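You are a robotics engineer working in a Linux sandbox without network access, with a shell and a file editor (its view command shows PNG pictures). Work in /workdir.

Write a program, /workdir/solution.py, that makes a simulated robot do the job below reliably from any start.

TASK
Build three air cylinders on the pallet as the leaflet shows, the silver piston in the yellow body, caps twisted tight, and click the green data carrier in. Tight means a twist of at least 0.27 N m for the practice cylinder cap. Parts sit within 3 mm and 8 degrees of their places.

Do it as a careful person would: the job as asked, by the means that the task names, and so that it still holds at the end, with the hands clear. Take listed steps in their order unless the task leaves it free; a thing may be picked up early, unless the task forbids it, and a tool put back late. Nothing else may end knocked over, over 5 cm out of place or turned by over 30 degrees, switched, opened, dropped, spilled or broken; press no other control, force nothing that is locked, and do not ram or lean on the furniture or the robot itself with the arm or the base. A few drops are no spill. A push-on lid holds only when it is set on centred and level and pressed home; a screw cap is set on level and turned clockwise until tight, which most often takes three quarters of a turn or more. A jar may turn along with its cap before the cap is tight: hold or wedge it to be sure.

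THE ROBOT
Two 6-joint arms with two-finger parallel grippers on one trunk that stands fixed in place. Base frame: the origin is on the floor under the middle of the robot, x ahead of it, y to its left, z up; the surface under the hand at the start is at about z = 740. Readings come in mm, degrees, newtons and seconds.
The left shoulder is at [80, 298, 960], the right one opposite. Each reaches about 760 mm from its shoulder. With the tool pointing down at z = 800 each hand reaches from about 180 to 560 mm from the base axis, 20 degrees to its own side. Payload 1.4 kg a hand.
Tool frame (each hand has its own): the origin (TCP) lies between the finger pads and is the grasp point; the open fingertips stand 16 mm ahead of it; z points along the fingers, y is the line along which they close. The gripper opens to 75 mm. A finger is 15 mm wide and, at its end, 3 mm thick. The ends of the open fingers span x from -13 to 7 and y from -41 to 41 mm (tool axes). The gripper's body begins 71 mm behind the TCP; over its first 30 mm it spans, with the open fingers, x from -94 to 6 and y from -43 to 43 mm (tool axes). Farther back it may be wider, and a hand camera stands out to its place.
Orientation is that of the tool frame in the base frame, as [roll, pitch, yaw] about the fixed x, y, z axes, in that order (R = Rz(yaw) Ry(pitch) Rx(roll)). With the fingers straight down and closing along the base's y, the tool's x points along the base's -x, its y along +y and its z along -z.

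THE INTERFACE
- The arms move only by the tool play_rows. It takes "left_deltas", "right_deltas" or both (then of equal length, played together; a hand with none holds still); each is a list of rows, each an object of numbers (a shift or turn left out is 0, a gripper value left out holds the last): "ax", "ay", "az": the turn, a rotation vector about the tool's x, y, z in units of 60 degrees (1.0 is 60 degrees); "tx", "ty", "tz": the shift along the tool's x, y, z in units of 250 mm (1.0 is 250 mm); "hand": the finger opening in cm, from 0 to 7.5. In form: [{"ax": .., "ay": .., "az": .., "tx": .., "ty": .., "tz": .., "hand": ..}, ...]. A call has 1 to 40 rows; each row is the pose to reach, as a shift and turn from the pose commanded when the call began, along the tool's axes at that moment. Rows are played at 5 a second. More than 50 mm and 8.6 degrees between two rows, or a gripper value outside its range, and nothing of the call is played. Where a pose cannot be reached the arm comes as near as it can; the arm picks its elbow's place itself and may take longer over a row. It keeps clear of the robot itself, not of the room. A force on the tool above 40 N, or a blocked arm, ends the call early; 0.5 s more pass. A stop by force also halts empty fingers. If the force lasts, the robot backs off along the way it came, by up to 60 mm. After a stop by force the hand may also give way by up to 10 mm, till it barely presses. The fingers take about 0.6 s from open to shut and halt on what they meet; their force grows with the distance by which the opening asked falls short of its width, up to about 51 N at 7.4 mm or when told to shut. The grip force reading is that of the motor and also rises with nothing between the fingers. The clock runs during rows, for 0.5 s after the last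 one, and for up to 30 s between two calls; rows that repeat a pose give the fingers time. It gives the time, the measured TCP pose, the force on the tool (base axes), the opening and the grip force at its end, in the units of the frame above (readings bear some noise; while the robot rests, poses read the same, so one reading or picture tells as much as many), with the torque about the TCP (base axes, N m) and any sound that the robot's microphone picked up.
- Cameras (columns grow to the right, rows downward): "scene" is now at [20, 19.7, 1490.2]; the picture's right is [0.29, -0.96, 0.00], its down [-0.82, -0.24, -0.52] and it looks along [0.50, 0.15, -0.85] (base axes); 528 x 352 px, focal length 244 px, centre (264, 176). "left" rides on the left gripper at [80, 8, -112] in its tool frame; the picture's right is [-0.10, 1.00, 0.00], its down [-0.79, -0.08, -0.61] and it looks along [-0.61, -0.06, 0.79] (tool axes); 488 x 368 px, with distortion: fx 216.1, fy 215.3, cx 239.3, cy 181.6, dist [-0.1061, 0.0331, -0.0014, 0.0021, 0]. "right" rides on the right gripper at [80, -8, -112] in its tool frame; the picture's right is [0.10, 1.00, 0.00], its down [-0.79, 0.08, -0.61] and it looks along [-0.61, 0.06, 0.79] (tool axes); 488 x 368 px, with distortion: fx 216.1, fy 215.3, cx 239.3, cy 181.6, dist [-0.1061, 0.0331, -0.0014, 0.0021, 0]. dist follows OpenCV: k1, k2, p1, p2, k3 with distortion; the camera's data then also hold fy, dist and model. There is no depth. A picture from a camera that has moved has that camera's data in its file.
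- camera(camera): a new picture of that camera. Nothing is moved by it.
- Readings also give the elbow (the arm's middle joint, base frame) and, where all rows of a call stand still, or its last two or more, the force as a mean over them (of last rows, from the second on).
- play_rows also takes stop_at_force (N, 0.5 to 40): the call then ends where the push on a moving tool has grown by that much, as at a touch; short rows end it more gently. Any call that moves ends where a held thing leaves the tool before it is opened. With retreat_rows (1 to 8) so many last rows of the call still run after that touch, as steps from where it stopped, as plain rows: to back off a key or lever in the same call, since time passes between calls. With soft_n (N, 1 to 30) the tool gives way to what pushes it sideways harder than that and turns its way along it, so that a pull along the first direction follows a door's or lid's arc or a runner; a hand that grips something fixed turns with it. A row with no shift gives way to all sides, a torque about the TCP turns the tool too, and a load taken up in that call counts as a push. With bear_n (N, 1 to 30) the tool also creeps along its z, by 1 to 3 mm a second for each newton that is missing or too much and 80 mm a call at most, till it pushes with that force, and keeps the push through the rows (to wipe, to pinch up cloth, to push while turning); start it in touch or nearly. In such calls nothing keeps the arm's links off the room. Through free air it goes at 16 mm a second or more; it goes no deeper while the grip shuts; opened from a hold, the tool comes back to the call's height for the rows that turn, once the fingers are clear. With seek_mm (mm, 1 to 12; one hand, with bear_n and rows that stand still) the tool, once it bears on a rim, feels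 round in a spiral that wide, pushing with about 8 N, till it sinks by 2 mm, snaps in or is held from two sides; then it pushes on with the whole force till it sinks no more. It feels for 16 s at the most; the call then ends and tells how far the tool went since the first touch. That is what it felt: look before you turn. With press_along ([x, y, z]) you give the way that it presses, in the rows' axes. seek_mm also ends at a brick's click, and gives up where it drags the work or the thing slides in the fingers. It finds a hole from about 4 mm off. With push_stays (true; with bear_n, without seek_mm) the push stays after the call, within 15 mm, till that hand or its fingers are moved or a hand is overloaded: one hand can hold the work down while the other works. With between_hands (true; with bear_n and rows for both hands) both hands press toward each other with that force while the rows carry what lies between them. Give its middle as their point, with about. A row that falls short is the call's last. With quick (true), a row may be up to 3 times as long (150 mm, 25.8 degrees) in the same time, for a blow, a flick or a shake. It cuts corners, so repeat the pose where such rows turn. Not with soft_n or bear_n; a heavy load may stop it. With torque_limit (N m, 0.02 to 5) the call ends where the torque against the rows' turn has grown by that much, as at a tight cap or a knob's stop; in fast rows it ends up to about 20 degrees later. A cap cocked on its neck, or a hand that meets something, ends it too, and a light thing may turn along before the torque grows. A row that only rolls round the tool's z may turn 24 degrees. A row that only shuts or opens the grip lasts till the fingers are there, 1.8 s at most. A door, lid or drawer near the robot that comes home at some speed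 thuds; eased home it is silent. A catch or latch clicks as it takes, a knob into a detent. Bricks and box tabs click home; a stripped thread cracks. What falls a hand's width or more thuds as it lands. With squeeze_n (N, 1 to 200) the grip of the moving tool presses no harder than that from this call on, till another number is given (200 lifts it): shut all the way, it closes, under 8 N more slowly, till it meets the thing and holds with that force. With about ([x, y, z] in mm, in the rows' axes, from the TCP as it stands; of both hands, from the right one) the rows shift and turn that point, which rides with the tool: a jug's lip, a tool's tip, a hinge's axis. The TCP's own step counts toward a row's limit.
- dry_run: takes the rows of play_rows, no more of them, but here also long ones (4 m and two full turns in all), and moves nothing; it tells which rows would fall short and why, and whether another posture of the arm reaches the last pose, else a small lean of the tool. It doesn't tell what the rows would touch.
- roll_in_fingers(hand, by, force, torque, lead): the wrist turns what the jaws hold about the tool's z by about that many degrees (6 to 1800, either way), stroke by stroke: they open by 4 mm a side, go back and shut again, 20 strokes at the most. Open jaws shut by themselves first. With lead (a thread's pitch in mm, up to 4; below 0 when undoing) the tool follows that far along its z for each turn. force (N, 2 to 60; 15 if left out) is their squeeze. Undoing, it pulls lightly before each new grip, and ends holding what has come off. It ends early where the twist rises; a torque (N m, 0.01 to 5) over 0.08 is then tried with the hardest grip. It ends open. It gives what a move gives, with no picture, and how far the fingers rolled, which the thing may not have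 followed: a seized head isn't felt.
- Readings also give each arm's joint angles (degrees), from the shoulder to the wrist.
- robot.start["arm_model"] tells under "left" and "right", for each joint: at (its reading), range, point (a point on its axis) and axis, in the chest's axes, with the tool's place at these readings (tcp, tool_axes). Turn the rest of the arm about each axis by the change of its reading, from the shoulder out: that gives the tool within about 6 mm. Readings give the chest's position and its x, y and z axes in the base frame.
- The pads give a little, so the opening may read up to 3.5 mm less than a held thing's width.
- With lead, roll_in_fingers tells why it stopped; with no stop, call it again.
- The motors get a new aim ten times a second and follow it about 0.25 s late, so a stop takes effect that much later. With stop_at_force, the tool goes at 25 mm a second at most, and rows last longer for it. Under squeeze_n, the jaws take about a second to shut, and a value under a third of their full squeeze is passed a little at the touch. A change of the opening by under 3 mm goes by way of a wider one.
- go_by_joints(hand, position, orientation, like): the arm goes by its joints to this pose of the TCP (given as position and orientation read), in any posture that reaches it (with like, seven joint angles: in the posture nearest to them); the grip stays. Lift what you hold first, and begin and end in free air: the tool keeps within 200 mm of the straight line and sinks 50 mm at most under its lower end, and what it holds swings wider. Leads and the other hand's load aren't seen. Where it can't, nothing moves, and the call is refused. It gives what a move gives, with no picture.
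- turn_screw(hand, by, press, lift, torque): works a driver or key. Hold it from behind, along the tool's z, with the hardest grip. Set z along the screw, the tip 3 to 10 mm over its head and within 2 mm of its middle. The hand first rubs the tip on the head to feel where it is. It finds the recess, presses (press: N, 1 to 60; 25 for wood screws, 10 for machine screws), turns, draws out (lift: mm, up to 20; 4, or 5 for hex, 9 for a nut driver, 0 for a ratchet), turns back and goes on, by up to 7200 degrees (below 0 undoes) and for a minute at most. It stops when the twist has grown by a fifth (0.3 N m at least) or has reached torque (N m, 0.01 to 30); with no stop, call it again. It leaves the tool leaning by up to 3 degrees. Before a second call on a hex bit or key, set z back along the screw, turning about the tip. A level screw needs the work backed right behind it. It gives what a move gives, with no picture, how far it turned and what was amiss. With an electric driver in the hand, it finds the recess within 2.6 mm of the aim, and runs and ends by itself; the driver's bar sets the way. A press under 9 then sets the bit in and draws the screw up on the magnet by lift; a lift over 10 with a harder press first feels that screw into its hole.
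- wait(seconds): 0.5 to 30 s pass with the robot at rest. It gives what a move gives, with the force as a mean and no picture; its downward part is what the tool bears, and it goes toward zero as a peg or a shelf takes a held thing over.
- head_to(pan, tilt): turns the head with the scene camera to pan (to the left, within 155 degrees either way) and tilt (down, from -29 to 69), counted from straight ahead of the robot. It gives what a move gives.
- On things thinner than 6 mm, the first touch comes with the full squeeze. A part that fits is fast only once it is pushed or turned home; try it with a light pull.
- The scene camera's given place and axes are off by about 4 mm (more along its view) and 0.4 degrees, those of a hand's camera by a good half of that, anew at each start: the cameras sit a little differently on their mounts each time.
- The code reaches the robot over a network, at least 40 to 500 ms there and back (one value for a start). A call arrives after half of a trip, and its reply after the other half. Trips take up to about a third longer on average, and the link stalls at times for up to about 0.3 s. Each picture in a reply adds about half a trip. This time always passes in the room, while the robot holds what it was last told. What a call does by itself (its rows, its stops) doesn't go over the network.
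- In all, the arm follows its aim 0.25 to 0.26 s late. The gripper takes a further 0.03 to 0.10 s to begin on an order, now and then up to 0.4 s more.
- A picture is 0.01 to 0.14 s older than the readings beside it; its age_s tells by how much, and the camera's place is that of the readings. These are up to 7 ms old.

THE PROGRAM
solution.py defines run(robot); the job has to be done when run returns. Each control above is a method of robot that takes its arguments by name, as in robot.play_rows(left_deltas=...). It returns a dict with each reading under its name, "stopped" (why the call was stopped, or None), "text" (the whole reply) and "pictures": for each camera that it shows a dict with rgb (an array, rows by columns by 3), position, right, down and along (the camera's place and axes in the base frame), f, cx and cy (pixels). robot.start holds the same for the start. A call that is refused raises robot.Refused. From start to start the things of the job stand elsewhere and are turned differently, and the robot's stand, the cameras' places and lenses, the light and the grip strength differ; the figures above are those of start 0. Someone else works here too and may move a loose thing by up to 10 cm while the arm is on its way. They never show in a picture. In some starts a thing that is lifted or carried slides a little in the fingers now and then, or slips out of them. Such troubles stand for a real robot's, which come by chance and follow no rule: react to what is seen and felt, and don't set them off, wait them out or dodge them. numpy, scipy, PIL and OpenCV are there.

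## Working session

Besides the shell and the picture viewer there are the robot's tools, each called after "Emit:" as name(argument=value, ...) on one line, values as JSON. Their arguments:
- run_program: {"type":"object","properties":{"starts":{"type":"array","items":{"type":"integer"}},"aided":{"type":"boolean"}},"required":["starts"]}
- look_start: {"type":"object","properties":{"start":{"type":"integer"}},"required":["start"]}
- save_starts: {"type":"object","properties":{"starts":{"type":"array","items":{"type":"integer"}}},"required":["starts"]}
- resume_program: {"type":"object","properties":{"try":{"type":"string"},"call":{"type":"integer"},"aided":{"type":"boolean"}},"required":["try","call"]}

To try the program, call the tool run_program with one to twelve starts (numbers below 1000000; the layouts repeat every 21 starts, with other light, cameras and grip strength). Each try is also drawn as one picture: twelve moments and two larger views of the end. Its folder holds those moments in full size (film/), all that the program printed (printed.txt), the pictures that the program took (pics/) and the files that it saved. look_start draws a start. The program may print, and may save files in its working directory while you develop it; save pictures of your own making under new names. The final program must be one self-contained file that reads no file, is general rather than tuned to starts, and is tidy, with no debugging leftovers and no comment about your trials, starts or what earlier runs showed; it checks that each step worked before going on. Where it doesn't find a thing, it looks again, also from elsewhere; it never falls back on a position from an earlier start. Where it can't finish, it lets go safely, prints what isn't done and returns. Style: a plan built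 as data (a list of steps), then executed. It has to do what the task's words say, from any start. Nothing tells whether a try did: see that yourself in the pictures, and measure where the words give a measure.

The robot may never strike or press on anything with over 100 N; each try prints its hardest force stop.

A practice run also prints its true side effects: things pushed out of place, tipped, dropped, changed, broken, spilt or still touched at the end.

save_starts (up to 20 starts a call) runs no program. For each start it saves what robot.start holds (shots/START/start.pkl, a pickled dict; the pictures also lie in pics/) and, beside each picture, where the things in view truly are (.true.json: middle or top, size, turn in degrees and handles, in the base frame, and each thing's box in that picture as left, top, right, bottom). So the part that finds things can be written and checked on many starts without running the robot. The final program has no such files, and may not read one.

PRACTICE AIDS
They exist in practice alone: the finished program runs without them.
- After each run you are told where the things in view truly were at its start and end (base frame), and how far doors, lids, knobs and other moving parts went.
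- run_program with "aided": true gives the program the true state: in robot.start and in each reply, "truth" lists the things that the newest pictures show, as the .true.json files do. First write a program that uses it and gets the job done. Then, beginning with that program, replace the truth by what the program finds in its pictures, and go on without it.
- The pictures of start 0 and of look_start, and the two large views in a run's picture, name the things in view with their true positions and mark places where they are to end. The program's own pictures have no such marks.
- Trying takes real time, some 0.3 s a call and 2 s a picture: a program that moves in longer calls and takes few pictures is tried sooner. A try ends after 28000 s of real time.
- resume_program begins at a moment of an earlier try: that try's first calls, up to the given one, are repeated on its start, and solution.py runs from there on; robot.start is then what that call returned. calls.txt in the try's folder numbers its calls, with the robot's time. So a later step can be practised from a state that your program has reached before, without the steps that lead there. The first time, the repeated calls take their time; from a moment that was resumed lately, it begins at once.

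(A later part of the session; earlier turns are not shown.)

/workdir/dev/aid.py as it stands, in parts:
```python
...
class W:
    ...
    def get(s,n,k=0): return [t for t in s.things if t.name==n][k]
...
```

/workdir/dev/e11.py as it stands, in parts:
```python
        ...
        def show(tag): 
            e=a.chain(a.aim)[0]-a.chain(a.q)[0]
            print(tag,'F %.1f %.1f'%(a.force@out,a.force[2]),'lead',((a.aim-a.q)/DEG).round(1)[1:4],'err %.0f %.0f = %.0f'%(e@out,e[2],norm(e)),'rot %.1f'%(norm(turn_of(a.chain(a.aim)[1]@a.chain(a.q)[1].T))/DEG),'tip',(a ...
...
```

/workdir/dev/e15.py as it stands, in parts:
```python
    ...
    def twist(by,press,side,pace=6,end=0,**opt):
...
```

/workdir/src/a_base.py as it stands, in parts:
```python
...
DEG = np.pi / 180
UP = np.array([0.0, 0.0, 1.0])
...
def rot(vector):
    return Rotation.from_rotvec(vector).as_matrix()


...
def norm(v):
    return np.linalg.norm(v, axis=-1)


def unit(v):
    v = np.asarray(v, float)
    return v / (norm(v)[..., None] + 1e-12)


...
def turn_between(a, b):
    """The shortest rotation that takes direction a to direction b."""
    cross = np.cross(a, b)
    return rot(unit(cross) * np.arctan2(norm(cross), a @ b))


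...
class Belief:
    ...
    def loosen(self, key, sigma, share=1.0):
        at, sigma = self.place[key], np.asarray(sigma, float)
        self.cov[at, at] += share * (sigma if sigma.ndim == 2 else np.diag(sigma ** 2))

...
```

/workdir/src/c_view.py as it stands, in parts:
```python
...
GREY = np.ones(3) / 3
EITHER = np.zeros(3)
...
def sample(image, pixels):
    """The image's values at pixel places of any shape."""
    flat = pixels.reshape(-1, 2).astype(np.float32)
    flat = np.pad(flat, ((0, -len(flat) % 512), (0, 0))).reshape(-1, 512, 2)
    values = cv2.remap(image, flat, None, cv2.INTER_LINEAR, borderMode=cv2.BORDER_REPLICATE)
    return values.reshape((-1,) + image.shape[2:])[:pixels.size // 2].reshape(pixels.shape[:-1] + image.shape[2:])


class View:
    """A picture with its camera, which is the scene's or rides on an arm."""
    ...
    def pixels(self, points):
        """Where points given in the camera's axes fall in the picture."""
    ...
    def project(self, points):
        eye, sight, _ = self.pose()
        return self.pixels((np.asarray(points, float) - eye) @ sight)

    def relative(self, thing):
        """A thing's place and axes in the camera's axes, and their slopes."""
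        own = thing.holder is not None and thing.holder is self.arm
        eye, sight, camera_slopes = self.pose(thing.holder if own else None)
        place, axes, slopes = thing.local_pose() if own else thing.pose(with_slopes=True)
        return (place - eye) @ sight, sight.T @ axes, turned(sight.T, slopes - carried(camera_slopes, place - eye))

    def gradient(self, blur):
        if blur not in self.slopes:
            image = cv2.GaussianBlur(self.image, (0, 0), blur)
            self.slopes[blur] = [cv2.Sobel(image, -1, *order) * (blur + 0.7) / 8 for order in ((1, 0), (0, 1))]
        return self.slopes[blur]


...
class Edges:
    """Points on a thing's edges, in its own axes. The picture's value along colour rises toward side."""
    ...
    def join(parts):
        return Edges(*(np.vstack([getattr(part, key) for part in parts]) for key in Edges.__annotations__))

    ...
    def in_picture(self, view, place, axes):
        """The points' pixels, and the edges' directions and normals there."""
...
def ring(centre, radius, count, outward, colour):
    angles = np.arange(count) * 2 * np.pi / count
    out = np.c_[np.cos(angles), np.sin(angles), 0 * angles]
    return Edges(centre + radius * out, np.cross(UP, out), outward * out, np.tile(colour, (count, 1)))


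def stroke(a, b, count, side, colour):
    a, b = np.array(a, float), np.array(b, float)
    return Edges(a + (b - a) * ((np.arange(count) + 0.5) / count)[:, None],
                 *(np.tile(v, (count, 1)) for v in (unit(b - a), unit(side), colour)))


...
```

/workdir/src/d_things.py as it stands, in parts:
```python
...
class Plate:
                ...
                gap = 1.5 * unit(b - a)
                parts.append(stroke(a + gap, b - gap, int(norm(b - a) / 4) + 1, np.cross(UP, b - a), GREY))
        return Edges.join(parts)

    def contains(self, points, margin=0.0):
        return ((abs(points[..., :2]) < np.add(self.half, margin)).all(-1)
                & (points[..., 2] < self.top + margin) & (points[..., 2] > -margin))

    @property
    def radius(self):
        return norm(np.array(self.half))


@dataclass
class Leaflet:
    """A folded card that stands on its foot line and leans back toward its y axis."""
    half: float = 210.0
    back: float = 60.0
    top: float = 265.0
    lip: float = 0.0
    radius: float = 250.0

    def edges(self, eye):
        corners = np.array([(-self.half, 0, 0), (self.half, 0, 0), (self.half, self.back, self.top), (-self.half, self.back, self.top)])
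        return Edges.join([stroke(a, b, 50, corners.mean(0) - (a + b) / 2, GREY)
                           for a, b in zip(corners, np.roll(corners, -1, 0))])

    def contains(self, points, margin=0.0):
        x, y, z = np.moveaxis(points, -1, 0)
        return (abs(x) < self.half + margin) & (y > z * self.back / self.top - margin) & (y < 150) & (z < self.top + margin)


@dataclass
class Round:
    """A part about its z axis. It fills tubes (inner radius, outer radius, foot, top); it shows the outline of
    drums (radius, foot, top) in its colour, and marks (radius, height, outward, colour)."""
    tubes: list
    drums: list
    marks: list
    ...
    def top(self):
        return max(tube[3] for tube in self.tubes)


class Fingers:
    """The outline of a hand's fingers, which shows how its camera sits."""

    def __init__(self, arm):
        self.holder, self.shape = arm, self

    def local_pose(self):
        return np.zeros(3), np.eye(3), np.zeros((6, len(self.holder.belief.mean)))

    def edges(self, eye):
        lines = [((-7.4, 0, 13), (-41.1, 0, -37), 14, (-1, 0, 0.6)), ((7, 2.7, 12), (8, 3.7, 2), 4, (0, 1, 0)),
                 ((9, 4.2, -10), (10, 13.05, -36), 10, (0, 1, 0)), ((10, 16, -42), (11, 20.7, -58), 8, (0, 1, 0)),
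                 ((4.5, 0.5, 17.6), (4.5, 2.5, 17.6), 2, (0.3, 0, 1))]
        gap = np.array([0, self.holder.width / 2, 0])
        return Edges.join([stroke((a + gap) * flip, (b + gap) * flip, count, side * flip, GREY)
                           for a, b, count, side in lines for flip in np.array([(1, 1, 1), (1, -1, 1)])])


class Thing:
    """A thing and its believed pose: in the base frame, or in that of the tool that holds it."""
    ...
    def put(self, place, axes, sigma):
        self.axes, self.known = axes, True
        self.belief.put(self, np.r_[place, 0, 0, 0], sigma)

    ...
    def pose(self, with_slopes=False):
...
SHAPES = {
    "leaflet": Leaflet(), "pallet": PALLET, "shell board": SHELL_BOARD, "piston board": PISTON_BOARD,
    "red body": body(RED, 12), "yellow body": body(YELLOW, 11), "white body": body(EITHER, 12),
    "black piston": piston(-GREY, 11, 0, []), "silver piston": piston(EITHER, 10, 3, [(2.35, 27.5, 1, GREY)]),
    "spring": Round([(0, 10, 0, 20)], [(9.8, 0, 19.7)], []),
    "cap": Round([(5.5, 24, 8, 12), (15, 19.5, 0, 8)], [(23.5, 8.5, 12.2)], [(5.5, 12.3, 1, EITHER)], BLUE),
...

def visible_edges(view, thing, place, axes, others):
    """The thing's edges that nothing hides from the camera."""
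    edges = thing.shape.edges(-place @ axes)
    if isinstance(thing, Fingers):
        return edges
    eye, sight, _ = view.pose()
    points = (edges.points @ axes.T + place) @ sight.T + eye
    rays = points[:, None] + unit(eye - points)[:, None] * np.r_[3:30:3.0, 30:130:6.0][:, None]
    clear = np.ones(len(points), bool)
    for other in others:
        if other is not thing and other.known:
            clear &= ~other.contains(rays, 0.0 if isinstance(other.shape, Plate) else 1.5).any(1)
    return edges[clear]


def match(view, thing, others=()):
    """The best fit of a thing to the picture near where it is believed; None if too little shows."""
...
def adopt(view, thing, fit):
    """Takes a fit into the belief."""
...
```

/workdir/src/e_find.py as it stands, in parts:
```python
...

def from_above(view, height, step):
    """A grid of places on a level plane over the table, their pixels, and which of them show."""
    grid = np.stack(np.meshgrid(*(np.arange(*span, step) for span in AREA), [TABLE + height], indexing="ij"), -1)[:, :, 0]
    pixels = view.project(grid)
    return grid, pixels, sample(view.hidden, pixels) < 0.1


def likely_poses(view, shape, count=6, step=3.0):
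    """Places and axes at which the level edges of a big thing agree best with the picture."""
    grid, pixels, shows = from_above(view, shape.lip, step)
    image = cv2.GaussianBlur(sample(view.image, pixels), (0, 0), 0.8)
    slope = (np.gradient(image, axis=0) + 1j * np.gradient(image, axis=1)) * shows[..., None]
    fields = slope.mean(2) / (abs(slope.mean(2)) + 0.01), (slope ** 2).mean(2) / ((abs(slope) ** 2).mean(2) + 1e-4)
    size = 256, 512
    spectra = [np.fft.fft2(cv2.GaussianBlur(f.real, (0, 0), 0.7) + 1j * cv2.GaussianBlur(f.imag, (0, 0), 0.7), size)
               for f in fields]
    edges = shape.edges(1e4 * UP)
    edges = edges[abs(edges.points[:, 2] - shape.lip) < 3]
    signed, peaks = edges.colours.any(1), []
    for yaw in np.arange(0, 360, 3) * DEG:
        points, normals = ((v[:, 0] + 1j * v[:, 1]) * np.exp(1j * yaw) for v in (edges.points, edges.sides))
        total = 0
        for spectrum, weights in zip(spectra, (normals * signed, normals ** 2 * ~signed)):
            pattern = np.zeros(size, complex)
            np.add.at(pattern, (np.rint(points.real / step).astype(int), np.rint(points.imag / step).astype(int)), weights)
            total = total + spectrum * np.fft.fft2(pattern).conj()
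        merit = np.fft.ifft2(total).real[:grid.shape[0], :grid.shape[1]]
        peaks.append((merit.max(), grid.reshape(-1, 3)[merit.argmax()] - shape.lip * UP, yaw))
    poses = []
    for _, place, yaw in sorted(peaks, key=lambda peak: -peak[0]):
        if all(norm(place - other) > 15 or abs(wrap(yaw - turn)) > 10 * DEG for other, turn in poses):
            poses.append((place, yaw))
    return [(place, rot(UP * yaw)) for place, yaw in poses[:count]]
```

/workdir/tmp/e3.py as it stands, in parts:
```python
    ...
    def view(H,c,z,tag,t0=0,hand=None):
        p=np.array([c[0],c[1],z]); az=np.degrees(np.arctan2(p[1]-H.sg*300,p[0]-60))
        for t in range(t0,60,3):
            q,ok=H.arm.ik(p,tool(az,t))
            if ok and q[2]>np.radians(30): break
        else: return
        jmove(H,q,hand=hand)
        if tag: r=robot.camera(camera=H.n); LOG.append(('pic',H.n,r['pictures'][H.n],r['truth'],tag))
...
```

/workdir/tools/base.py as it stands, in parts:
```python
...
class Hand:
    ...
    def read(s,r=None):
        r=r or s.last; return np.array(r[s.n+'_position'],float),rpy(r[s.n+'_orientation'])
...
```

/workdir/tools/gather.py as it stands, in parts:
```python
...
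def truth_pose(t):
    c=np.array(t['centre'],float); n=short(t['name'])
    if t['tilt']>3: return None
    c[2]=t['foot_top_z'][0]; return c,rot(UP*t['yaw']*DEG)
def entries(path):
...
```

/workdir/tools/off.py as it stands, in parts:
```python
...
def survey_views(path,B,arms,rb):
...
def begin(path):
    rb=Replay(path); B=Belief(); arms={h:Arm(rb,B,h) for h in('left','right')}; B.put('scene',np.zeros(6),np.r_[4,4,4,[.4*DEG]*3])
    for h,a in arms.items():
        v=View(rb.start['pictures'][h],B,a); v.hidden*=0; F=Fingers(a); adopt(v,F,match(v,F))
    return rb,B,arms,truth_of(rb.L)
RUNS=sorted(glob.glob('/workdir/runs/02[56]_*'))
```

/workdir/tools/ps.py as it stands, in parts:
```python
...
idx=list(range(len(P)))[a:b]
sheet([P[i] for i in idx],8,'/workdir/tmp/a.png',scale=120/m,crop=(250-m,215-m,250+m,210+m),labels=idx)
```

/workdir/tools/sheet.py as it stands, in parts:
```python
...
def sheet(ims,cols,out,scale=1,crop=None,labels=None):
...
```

```bash
cd /workdir && python - <<'E'
s=open('src/d_things.py').read()
s=s.replace("back: float = 60.0","back: float = 134.0").replace("(y < 150)","(y < 195)")
s=s.replace('''    @property
    def radius(self):
        return norm(np.array(self.half))
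''','''    @property
    def radius(self):
        return norm(np.array(self.half))

    @property
    def hull(self):
        return np.array([np.r_[np.multiply(half, (x, y)), z] for x in (-1, 1) for y in (-1, 1)
                         for half, z in ((self.base or self.half, 0), (self.half, self.top))])
''')
s=s.replace('''(z < self.top + margin)


@dataclass
class Round:''','''(z < self.top + margin)

    @property
    def hull(self):
        return np.array([(x, y, z) for x in (-self.half, self.half) for y, z in ((0, 0), (195, 0), (self.back, self.top))])


@dataclass
class Round:''')
s=s.replace('''        return max(tube[3] for tube in self.tubes)
''','''        return max(tube[3] for tube in self.tubes)

    @property
    def hull(self):
        return np.vstack([ring(z * UP, outer, 12, 1, GREY).points for _, outer, *heights in self.tubes for z in heights])
''')
open('src/d_things.py','w').write(s)
s=open('src/e_find.py').read()
s=s.replace('''def from_above(view, height, step):
    """A grid of places on a level plane over the table, their pixels, and which of them show."""''','''def outline(view, thing, points=None):
    """A mask of the pixels that a thing, or a convex set of its points, covers."""
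    place, axes, _ = view.relative(thing)
    points = (thing.shape.hull if points is None else points) @ axes.T + place
    points = (points[:, None] + (points - points[:, None]) * np.linspace(0, 0.5, 6)[:, None, None, None]).reshape(-1, 3)
    points = points[(points[:, 2] > 10) & (norm(points[:, :2]) < 2 * points[:, 2])]
    mask = np.zeros(view.hidden.shape, np.uint8)
    if len(points):
        cv2.fillConvexPoly(mask, cv2.convexHull(np.int32(view.pixels(points) * 16)), 1, shift=4)
    return mask


def widened(mask, pixels):
    return cv2.dilate(mask, cv2.getStructuringElement(cv2.MORPH_ELLIPSE, (2 * pixels + 1,) * 2))


def from_above(view, height, step, covered):
    """A grid of places on a level plane over the table, their pixels, and which of them show."""''')
s=s.replace("sample(view.hidden, pixels) < 0.1","sample(view.hidden + covered, pixels) < 0.1")
s=s.replace("def likely_poses(view, shape, count","def likely_poses(view, shape, covered, count").replace("shape.lip, step)","shape.lip, step, covered)")
open('src/e_find.py','w').write(s)
E
cat > tmp/t1.py <<'E'
exec(open('/workdir/tools/off.py').read())
from gather import truth_pose
E
cat > tmp/t1.py <<'E'
exec(open('/workdir/tools/off.py').read())
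def tput(th,t):
    c=np.array(t['centre'])
    if t['tilt']: ax=rot(UP*t['yaw']*DEG)@rot([np.pi/2,0,0]); c=c-ax[:,2]*10
    else: ax=rot(UP*t['yaw']*DEG); c[2]=t['foot_top_z'][0]
    if t['name']=='leaflet': c-=ax[:,1]*96.5
    th.put(c,ax,[.4,.4,.05,0,0,.4*DEG*isinstance(th.shape,Plate)]); th.t=t
crops={k:[] for k in('spring','lying','silver piston','white body','black piston')}
for path in RUNS:
    rb,B,arms,T=begin(path); things=[]; o=''
    for t in T:
        if t['name'] in SHAPES: th=Thing(B,t['name'],SHAPES[t['name']]); tput(th,t); things.append(th)
    for i,v in enumerate(survey_views(path,B,arms,rb)):
        for th in things:
            if isinstance(th.shape,Plate):
                f=match(v,th,things)
                if f and f.count>50 and f.quality>.45 and f.surprise<25: adopt(v,th,f)
        for th in things:
            if th.name=='leaflet' and i==0: B.loosen(th,[10,10,0,0,0,DEG]); f=match(v,th); o+='leaflet q%.2f %s'%(f.quality,(v.pose()[1]@f.twist[:3]).round(1))
            k='lying' if th.t['tilt'] else th.name
            if k in crops and i:
                p,A=th.pose(); u=v.project(p+A[:,2]*10); d=norm(v.relative(th)[0])
                if sample(widened(v.hidden,8),u[None])[0]<.1 and d<420:
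                    h=32*216/d; M=np.array([[-h/32,0,u[0]+h],[0,-h/32,u[1]+h]]); crops[k].append(cv2.warpAffine(v.rgb,M,(64,64),flags=cv2.INTER_CUBIC|cv2.WARP_INVERSE_MAP))
    print(path[-2:],o,end=' ')
ims=[]
for k,n in (('spring',40),('lying',20),('silver piston',40),('white body',20),('black piston',20)):
    c=crops[k]; print(k,len(c)); ims+=[c[int(i)] for i in np.linspace(0,len(c)-1,n)]
sheet(ims,20,'/workdir/tmp/a.png',scale=1.2)
E
python tmp/t1.py
```

```text
22 leaflet q0.71 [3.2 0.3 0.1] 23 leaflet q0.71 [4.5 1.1 1.5] 25 leaflet q0.73 [ 4.8 -0.5  2.1] 27 leaflet q0.83 [4.8 0.2 1.9] 28 leaflet q0.69 [ 3.7 -0.8  1.1] 36 leaflet q0.75 [6.3 0.3 2.4] 42 leaflet q0.71 [4.9 1.  1.8] 43 leaflet q0.70 [3.3 0.7 1.4] 44 leaflet q0.77 [5.  1.5 2.5] 45 leaflet q0.70 [2.4 0.8 1.4] 46 leaflet q0.69 [ 3.2 -1.6  1.3] 47 leaflet q0.70 [ 3.9  0.8 -0.2] 48 leaflet q0.74 [4.3 0.1 2. ] 49 leaflet q0.68 [ 4.3 -0.7  1.1] 50 leaflet q0.73 [5.4 0.3 2.2] 51 leaflet q0.73 [4.7 0.  1.6] 52 leaflet q0.71 [ 3.1 -0.8  1.3] spring 140
lying 27
silver piston 49
white body 50
black piston 102
```

View /workdir/tmp/a.png

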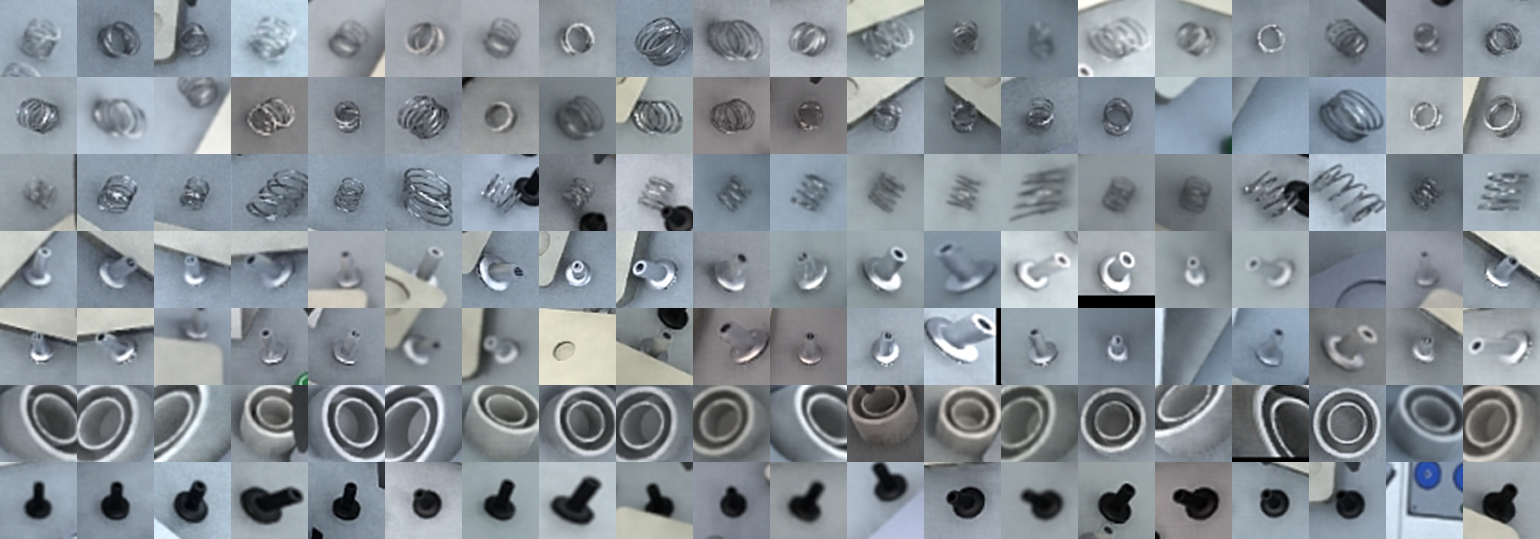

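```bash
cd /workdir && cat >> tools/off.py <<'E'
def tput(th,t):
    c=np.array(t['centre'])
    if t['tilt']: ax=rot(UP*t['yaw']*DEG)@rot([np.pi/2,0,0]); c=c-ax[:,2]*10
    else: ax=rot(UP*t['yaw']*DEG); c[2]=t['foot_top_z'][0]
    if t['name']=='leaflet': c-=ax[:,1]*92
    th.put(c,ax,[.4,.4,.05,0,0,.4*DEG*isinstance(th.shape,Plate)]); th.t=t
def true_views(path):
    rb,B,arms,T=begin(path); things=[]
    for t in T:
        if t['name'] in SHAPES: th=Thing(B,t['name'],SHAPES[t['name']]); tput(th,t); things.append(th)
    for i,v in enumerate(survey_views(path,B,arms,rb)):
        for th in things:
            if isinstance(th.shape,Plate):
                f=match(v,th,things)
                if f and f.count>50 and f.quality>.45 and f.surprise<25: adopt(v,th,f)
        yield i,v,things
E
cat > tmp/t2.py <<'E'
exec(open('/workdir/tools/off.py').read())
import copy
D=[]
for path in RUNS:
    for i,v,things in true_views(path):
        if i==0: continue
        big=sum(widened(outline(v,t),3 if isinstance(t.shape,Plate) else 6) for t in things if not isinstance(t.shape,Round))
        col=sum(widened(outline(v,t),3) for t in things if t.name in('red body','yellow body','cap','carrier'))
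        ob=type('V',(),{})(); eye,sight,_=v.pose()
        D.append(dict(run=path[-2:],i=i,image=v.image.astype(np.float16),hidden=v.hidden.astype(np.uint8),big=big,col=col,eye=eye,sight=sight,focal=v.focal,centre=v.centre,dist=v.dist,T=[(t.name+('L' if t.t['tilt'] else ''),t.pose()[0]+t.pose()[1][:,2]*10) for t in things if isinstance(t.shape,Round)]))
pickle.dump(D,open('/workdir/tmp/views.pkl','wb')); print(len(D))
E
python tmp/t2.py
cat > tmp/t3.py <<'E'
exec(open('/workdir/tools/off.py').read())
D=pickle.load(open('/workdir/tmp/views.pkl','rb'))
def mk(d):
    v=View.__new__(View); v.image=d['image'].astype(np.float32); v.hidden=d['hidden'].astype(np.float32); v.focal,v.centre,v.dist=d['focal'],d['centre'],d['dist']
    v.pose=lambda holder=None:(d['eye'],d['sight'],None); v.slopes={}; return v
def disc(im,r,step=1.5):
    k=cv2.getStructuringElement(cv2.MORPH_ELLIPSE,(2*int(r/step)+1,)*2).astype(np.float32); return cv2.filter2D(im,-1,k/k.sum())
R=[];miss={}
for d in D:
    v=mk(d); grid,px,shows=from_above(v,10,1.5,d['big']+d['col']); dist=norm(grid-d['eye']); shows&=dist<430; w=shows.astype(np.float32)
    luma=np.log(v.image.mean(2)+.03); 
    fine=luma-cv2.GaussianBlur(luma,(0,0),2.0); busy=cv2.GaussianBlur(abs(fine),(0,0),1)
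    L,Bz=sample(luma,px),sample(busy,px)
    fill=cv2.GaussianBlur(L*w,(0,0),25)/(cv2.GaussianBlur(w,(0,0),25)+1e-4)
    u=np.uint8(np.clip(np.where(shows,L,fill)*150+160,0,255)); bg=(cv2.medianBlur(u,41).astype(np.float32)-160)/150; E=L-bg
    mean=lambda x,r:disc(x*w,r)/(disc(w,r)+.15)
    F=np.stack([mean(Bz,11),mean(np.maximum(E,0),11),mean(np.maximum(-E,0),11),mean(Bz,24),mean(np.maximum(E,0),24),mean(np.maximum(-E,0),24),disc(w,11),dist],-1)
    S=cv2.GaussianBlur(F[...,0],(0,0),1)*(F[...,6]>.5); pk=(S==cv2.dilate(S,np.ones((15,15))))&(S>.006)
    got=set()
    for p,f in zip(grid[pk],F[pk]):
        j=int(np.argmin([norm((c-p)[:2]) for n,c in d['T']])); n,c=d['T'][j]; e=norm((c-p)[:2])
        n=n if e<(42 if 'body' in n else 16) else 'clutter'; R.append((n,f,e,d['run'],d['i'],p)); got.add(j)
    for j,(n,c) in enumerate(d['T']):
        a=np.unravel_index(norm(grid-c).argmin(),w.shape)
        if F[a][6]>.9 and j not in got: miss[n]=miss.get(n,0)+1
print(miss)
for n in sorted({r[0] for r in R}):
    X=np.array([np.r_[r[1][:6]*100,r[2]] for r in R if r[0]==n]); print(n,len(X)); 
    for q in (2,15,50,85,98): print('   ',q,np.percentile(X,q,0).round(1))
pickle.dump(R,open('/workdir/tmp/R.pkl','wb'))
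E
python tmp/t3.py
```

```text
238
{}
black piston 131
    2 [ 8.9 -0.  20.8  3.2  0.2  7.6  1. ]
    15 [16.8  0.  74.2  6.8  0.5 29.3  1.9]
    50 [ 21.6   0.  107.2   9.4   1.7  39.7   5.1]
    85 [ 26.5   1.5 122.1  12.5   5.1  44.7  11.2]
    98 [ 31.5   8.5 134.8  15.9  12.8  50.2  13.6]
carrier 34
    2 [ 0.7 -0.   1.7  0.4  0.   1.1 12.9]
    15 [ 0.9 -0.   2.9  0.5  0.1  1.9 13.8]
    50 [ 1.1  0.   7.   0.6  0.3  3.9 14.7]
    85 [ 1.5  0.1 12.6  0.7  0.6  6.9 15.5]
    98 [ 2.7  0.5 16.9  1.1  1.3 10.6 15.6]
clutter 2303
    2 [ 0.6 -0.   0.   0.4  0.   0.  19.3]
    15 [ 0.7  0.   0.4  0.5  0.   0.5 47.3]
    50 [ 0.9  0.   4.4  0.6  0.5  2.5 81. ]
    85 [  1.6   1.1  11.3   1.    1.6   6.7 153.7]
    98 [  9.    5.2  29.5   5.    4.9  16.  316.4]
red body 117
    2 [ 0.6 -0.   0.   0.4 -0.   0.4 28.2]
    15 [ 0.7 -0.   2.4  0.5  0.   2.  29.4]
    50 [ 1.1  0.   8.   0.6  0.2  4.6 35. ]
    85 [ 1.6  0.4 17.3  0.9  1.1 10.1 39.3]
    98 [ 7.7  3.5 40.   3.3  5.2 21.8 41.7]
silver piston 70
    2 [1.6 0.  3.4 0.8 0.1 1.5 2.1]
    15 [4.2 0.3 6.2 1.6 0.6 3.6 5.3]
    50 [ 6.6  3.2 10.4  2.4  1.4  5.4 10.8]
    85 [ 9.   6.9 15.8  3.1  2.6  6.8 13.9]
    98 [11.   9.6 19.3  4.1  4.1 10.  15.8]
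spring 175
    2 [ 3.3  0.  10.2  1.1  0.1  4.2  0.7]
    15 [ 5.2  0.  17.   2.2  0.3  6.8  1.6]
    50 [ 6.6  0.2 24.   2.8  0.6  9.4  4. ]
    85 [ 8.4  0.7 29.6  3.5  1.6 11.7  8.1]
    98 [ 9.7  2.4 33.4  4.3  2.6 14.2 12.9]
springL 24
    2 [ 3.4  0.  13.8  1.4  0.1  5.3  0.7]
    15 [ 4.2  0.  15.5  1.8  0.2  7.3  1.5]
    50 [ 5.9  0.  21.5  2.6  0.7  9.2  3.2]
    85 [ 8.2  0.4 25.4  4.   1.4 10.1  4.6]
    98 [ 9.5  1.1 31.1  4.2  3.6 11.5  6.3]
white body 129
    2 [ 1.3 -0.   1.4  0.6  0.   4.6  2.7]
    15 [ 3.9  0.2 10.8  2.1  1.2  9.2 14.9]
    50 [14.1  5.7 19.4  7.9  3.7 14.7 21.9]
    85 [17.5  8.9 28.6  9.9  5.8 19.5 30.7]
    98 [20.3 12.6 38.2 11.9  8.  24.4 38.2]
yellow body 102
    2 [ 0.6 -0.   0.7  0.4  0.   0.6 27.5]
    15 [ 0.8 -0.   3.9  0.5  0.   2.3 28.9]
    50 [ 1.   0.  11.1  0.7  0.1  6.6 32.6]
    85 [ 2.1  0.1 19.2  0.9  0.7 10.3 38.6]
    98 [ 3.   1.3 29.1  1.6  2.8 20.5 41.6]
```

```bash
cd /workdir && python - <<'E'
s=open('src/d_things.py').read()
a=s.index('@dataclass\nclass Plate'); b=s.index('class Fingers')
new='''@dataclass
class Plate:
    """A flat carrier with round pockets (x, y, radius) and pegs (x, y); its origin lies on the table."""
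    half: tuple
    top: float
    pockets: list
    lip: float
    colour: np.ndarray = field(default_factory=lambda: EITHER)
    base: tuple = None
    label: tuple = None
    pegs: tuple = ()

    def edges(self, eye):
        parts = [ring(np.array([x, y, self.lip]), r, int(10 + 1.1 * r), 1, GREY) for x, y, r in self.pockets]
        for out in np.array([(1.0, 0, 0), (-1, 0, 0), (0, 1, 0), (0, -1, 0)]):
            def side(half, height, toward, colour):
                middle, run = out * (*half, 0) + height * UP, np.cross(UP, out) * (half[0] - 11, half[1] - 11, 0)
                return stroke(middle - run, middle + run, int(norm(run) / 4), toward, colour)
            facing = eye @ out > abs(out[:2]) @ self.half + 15
            parts.append(side(self.half, self.top, -out, GREY if facing else self.colour))
            if facing and self.base:
                parts += [side(self.base, 3, -UP, GREY)]
        if self.label:
            x0, x1, y0, y1 = self.label
            corners = np.array([(x0, y0, self.top), (x1, y0, self.top), (x1, y1, self.top), (x0, y1, self.top)])
            for a, b in zip(corners, np.roll(corners, -1, 0)):
                gap = 1.5 * unit(b - a)
                parts.append(stroke(a + gap, b - gap, int(norm(b - a) / 4) + 1, np.cross(UP, b - a), GREY))
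        return Edges.join(parts)

    def gap(self, points):
        """About how far points lie outside the shape."""
        z = points[..., 2]
        gaps = [np.maximum((abs(points[..., :2]) - self.half).max(-1), z - self.top)]
        return np.min(gaps + [np.maximum(norm(points[..., :2] - peg) - PEG_RADIUS, z - PEG_TOP) for peg in self.pegs], axis=0)

    @property
    def hull(self):
        return np.array([np.r_[np.multiply(half, (x, y)), z] for x in (-1, 1) for y in (-1, 1)
                         for half, z in ((self.base or self.half, 0), (self.half, self.top))])


@dataclass
class Leaflet:
    """A folded card that stands on its foot line and leans back toward its y axis."""
    half: float = 210.0
    back: float = 134.0
    depth: float = 195.0
    top: float = 265.0
    lip: float = 0.0

    def edges(self, eye):
        corners = np.array([(-self.half, 0, 0), (self.half, 0, 0), (self.half, self.back, self.top), (-self.half, self.back, self.top)])
        return Edges.join([stroke(a, b, 50, corners.mean(0) - (a + b) / 2, GREY)
                           for a, b in zip(corners, np.roll(corners, -1, 0))])

    def gap(self, points):
        x, y, z = np.moveaxis(points, -1, 0)
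        face = (z * self.back - y * self.top) / np.hypot(self.back, self.top)
        return np.max([abs(x) - self.half, face, y - self.depth, z - self.top], axis=0)

    @property
    def hull(self):
        return np.array([(x, y, z) for x in (-self.half, self.half) for y, z in ((0, 0), (self.depth, 0), (self.back, self.top))])


@dataclass
class Round:
    """A part about its z axis. It fills tubes (inner radius, outer radius, foot, top); it shows the outlines of
    drums (radius, foot, top, colour) and marks (radius, height, outward, colour). The fingers take it where it
    is width across, with their tips at the height hold."""
    tubes: list
    drums: list
    marks: list
    width: float
    hold: float

    def edges(self, eye):
        parts = [ring(z * UP, r, int(12 + 1.3 * r), outward, colour) for r, z, outward, colour in self.marks]
        toward = unit(eye * [1, 1, 0])
        for r, foot, top, colour in self.drums:
            for z, sign in ((top, -1), (foot, 1))[:1 if foot is None else 2]:
                rim = ring(z * UP, r, int(14 + 1.5 * r), -1, colour)
                parts.append(rim[(eye[2] - z) * sign * ((rim.points - eye) * rim.sides).sum(1) > 0])
            foot = top / 2 if foot is None else foot
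            near = r / max(norm(eye[:2]), r + 1)
            if top - foot > 6 and norm(eye[:2]) > 0.3 * abs(eye[2] - top) + r:
                for sign in (1, -1):
                    out = toward * near + sign * np.cross(UP, toward) * np.sqrt(1 - near ** 2)
                    parts.append(stroke(r * out + (foot + 1) * UP, r * out + (top - 1) * UP, int((top - foot) / 3), -out, colour))
        edges = Edges.join(parts)
        rays = edges.points[:, None] + unit(eye - edges.points)[:, None] * np.arange(2.0, 60, 1.5)[:, None]
        return edges[(self.gap(rays) > -0.6).all(1)]

    def gap(self, points):
        r, z = norm(points[..., :2]), points[..., 2]
        return np.min([np.max([(inner or -99) - r, r - outer, foot - z, z - top], axis=0)
                       for inner, outer, foot, top in self.tubes], axis=0)

    @property
    def radius(self):
        return max(tube[1] for tube in self.tubes)

    @property
    def top(self):
        return max(tube[3] for tube in self.tubes)

    @property
    def hull(self):
        return np.vstack([ring(z * UP, outer, 12, 1, GREY).points for _, outer, *heights in self.tubes for z in heights])


'''
s=s[:a]+new+s[b:]
a=s.index('    def contains(self, points, margin=0.0):\n        place, axes = self.pose()'); b=s.index('def visible_edges')
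s=s[:a]+'''    def middle(self):
        place, axes = self.pose()
        return place + axes[:, 2] * self.shape.top / 2

    def gap(self, points):
        place, axes = self.pose()
        return self.shape.gap((points - place) @ axes)


def body(colour, bore):
    return Round([(20, 24, 0, 30), (bore, 14.3, 0, 27), (0, 24, 0, 4)], [(23.8, 1.3, 30.2, colour)],
                 [(20.3, 30.2, 1, GREY), (14.3, 27, -1, GREY), (bore, 27, 1, GREY)], 47, 13)


def piston(colour, radius, foot, marks):
    return Round([(0, radius, 0, 4), (0, 4.5, 4, 27)], [(radius, foot, 4, colour), (4.4, None, 26, colour)], marks, 8.3, 15)


def cylinder(colour):
    """A body with its cap on."""
    return Round([(0, 24, 0, 35)], [(23.8, 1.3, 30.2, colour), (23.5, 31.5, 35.2, BLUE)], [(5.5, 35.3, 1, EITHER)], 47, 20)


RED, YELLOW, BLUE, GREEN = np.array([(1, -0.5, -0.5), (0.5, 0.5, -1), (-0.7, -0.2, 0.9), (-0.6, 1, -0.4)])
PEG_RADIUS, PEG_TOP = 14.0, 26.0
SHAPES = {
    "leaflet": Leaflet(),
    "pallet": Plate((106.6, 55.8), 27.4, [(x, 14.3, 25.45) for x in (-75, 0, 75)] + [(0, -38.3, 6.5)], 26.3,
                    base=(109.8, 59.6), label=(27.35, 74.15, -47.3, -33.4)),
    "piston board": Plate((100.1, 80.1), 13.9, [(x, y, r) for x in (-76, 0, 76) for y, r in ((-50, 12.6), (0, 11.3))]
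                          + [(0, 50, 6.7)], 13.5, GREY),
    "shell board": Plate((110, 79.9), 14.3, [(x, -42, 25.55) for x in (-76, 0, 76)], 13.7, pegs=[(x, 42) for x in (-76, 0, 76)]),
    "red body": body(RED, 12), "yellow body": body(YELLOW, 11), "white body": body(EITHER, 12),
    "red cylinder": cylinder(RED), "yellow cylinder": cylinder(YELLOW), "white cylinder": cylinder(EITHER),
    "black piston": piston(-GREY, 11, 0, []), "silver piston": piston(EITHER, 10, 3, [(2.35, 27.5, 1, GREY)]),
    "spring": Round([(0, 10, 0, 20)], [(9.8, 0, 19.7, EITHER)], [], 19, 11),
    "cap": Round([(5.5, 24, 8, 12), (15, 19.5, 0, 8)], [(23.5, 8.5, 12.2, BLUE)], [(5.5, 12.3, 1, EITHER)], 47, 5),
    "carrier": Round([(0, 9.5, 5.5, 20), (0, 6, 0, 5.5)], [(9.5, 5.4, 19.2, GREEN)],
                     [(6.3, 20, -1, GREY), (4.4, 20, 1, GREY)], 19, 10),
}


'''+s[b:]
s=s.replace("clear &= ~other.contains(rays, 0.0 if isinstance(other.shape, Plate) else 1.5).any(1)","clear &= (other.gap(rays) > (1.5 if isinstance(other.shape, Round) else 0.0)).all(1)")
open('src/d_things.py','w').write(s)
E
cat > tmp/t4.py <<'E'
exec(open('/workdir/tools/off.py').read())
def coil_merit(view,centre,axis):
    A=turn_between(UP,axis); e=Edges.join([ring(z*UP,9.2,20,1,EITHER) for z in np.linspace(-9,9,7)])
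    eye,sight,_=view.pose(); p=(centre-eye)@sight; ax=sight.T@A
    px,along,normals=e.in_picture(view,p,ax); sc=view.focal[0]/norm(p)
    sh=np.array([(a,b) for a in range(-6,7,2) for b in range(-6,7,2)])*sc
    if not hasattr(view,'T'):
        L=np.log(view.image.mean(2)+.03); L=L-cv2.GaussianBlur(L,(0,0),2.5); gy,gx=np.gradient(L); z=(gx+1j*gy); m=abs(z); z2=z*z/(m+1e-6)
        view.T=cv2.GaussianBlur(np.stack([z2.real,z2.imag,m],-1).astype(np.float32),(0,0),1.2)
    T=sample(view.T,px[None]+sh[:,None]); n2=(normals[:,0]+1j*normals[:,1])**2
    al=T[...,0]*n2.real+T[...,1]*n2.imag
    m=((al+K*T[...,2])/(T[...,2]+EPS)).mean(1)
    return m.max()
S=[]
for path in RUNS:
    for i,v,things in true_views(path):
        for th in things:
            if th.name=='spring' and i:
                u=v.project(th.middle()); d=norm(v.relative(th)[0])
                if sample(widened(v.hidden,14),u[None])[0]<.1 and d<380:
                    o=[]
                    for K,EPS in ((0,.01),(0.5,.01),(0,.03)):
                        o.append([coil_merit(v,th.middle(),a) for a in [UP]+[np.array([np.cos(y),np.sin(y),0]) for y in np.arange(0,180,10)*DEG]])
                    A=th.pose()[1][:,2]; S.append((path[-2:],th.t['centre'][:2],th.t['tilt'],np.arctan2(A[1],A[0])/DEG%180,d,np.array(o)))
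for k in range(3):
    up=np.array([s[5][k,0]-s[5][k,1:].max() for s in S if not s[2]]); ly=np.array([s[5][k,0]-s[5][k,1:].max() for s in S if s[2]])
    print(k,'upright',np.percentile(up,[0,3,10,50]).round(2),len(up),'lying',np.percentile(ly,[50,90,100]).round(2),len(ly))
print([(s[0],int(s[4]),int((s[5][0,1:].argmax()*10-s[3]+90)%180-90)) for s in S if s[2]])
E
python tmp/t4.py
```

```text
0 upright [-0.15 -0.09 -0.    0.06] 109 lying [-0.11  0.05  0.16] 20
1 upright [-0.17 -0.11 -0.01  0.06] 109 lying [-0.13  0.05  0.14] 20
2 upright [-0.09 -0.07 -0.    0.05] 109 lying [-0.1   0.04  0.12] 20
[('25', 366, -11), ('25', 341, 9), ('25', 252, -1), ('25', 306, -1), ('27', 265, 9), ('27', 260, -1), ('27', 285, -11), ('28', 277, -8), ('28', 249, 2), ('28', 284, 2), ('36', 314, 1), ('36', 259, 1), ('36', 263, 1), ('36', 322, 1), ('46', 325, 9), ('46', 311, -11), ('48', 363, -1), ('49', 373, -8), ('49', 293, -8), ('49', 323, -8)]
```

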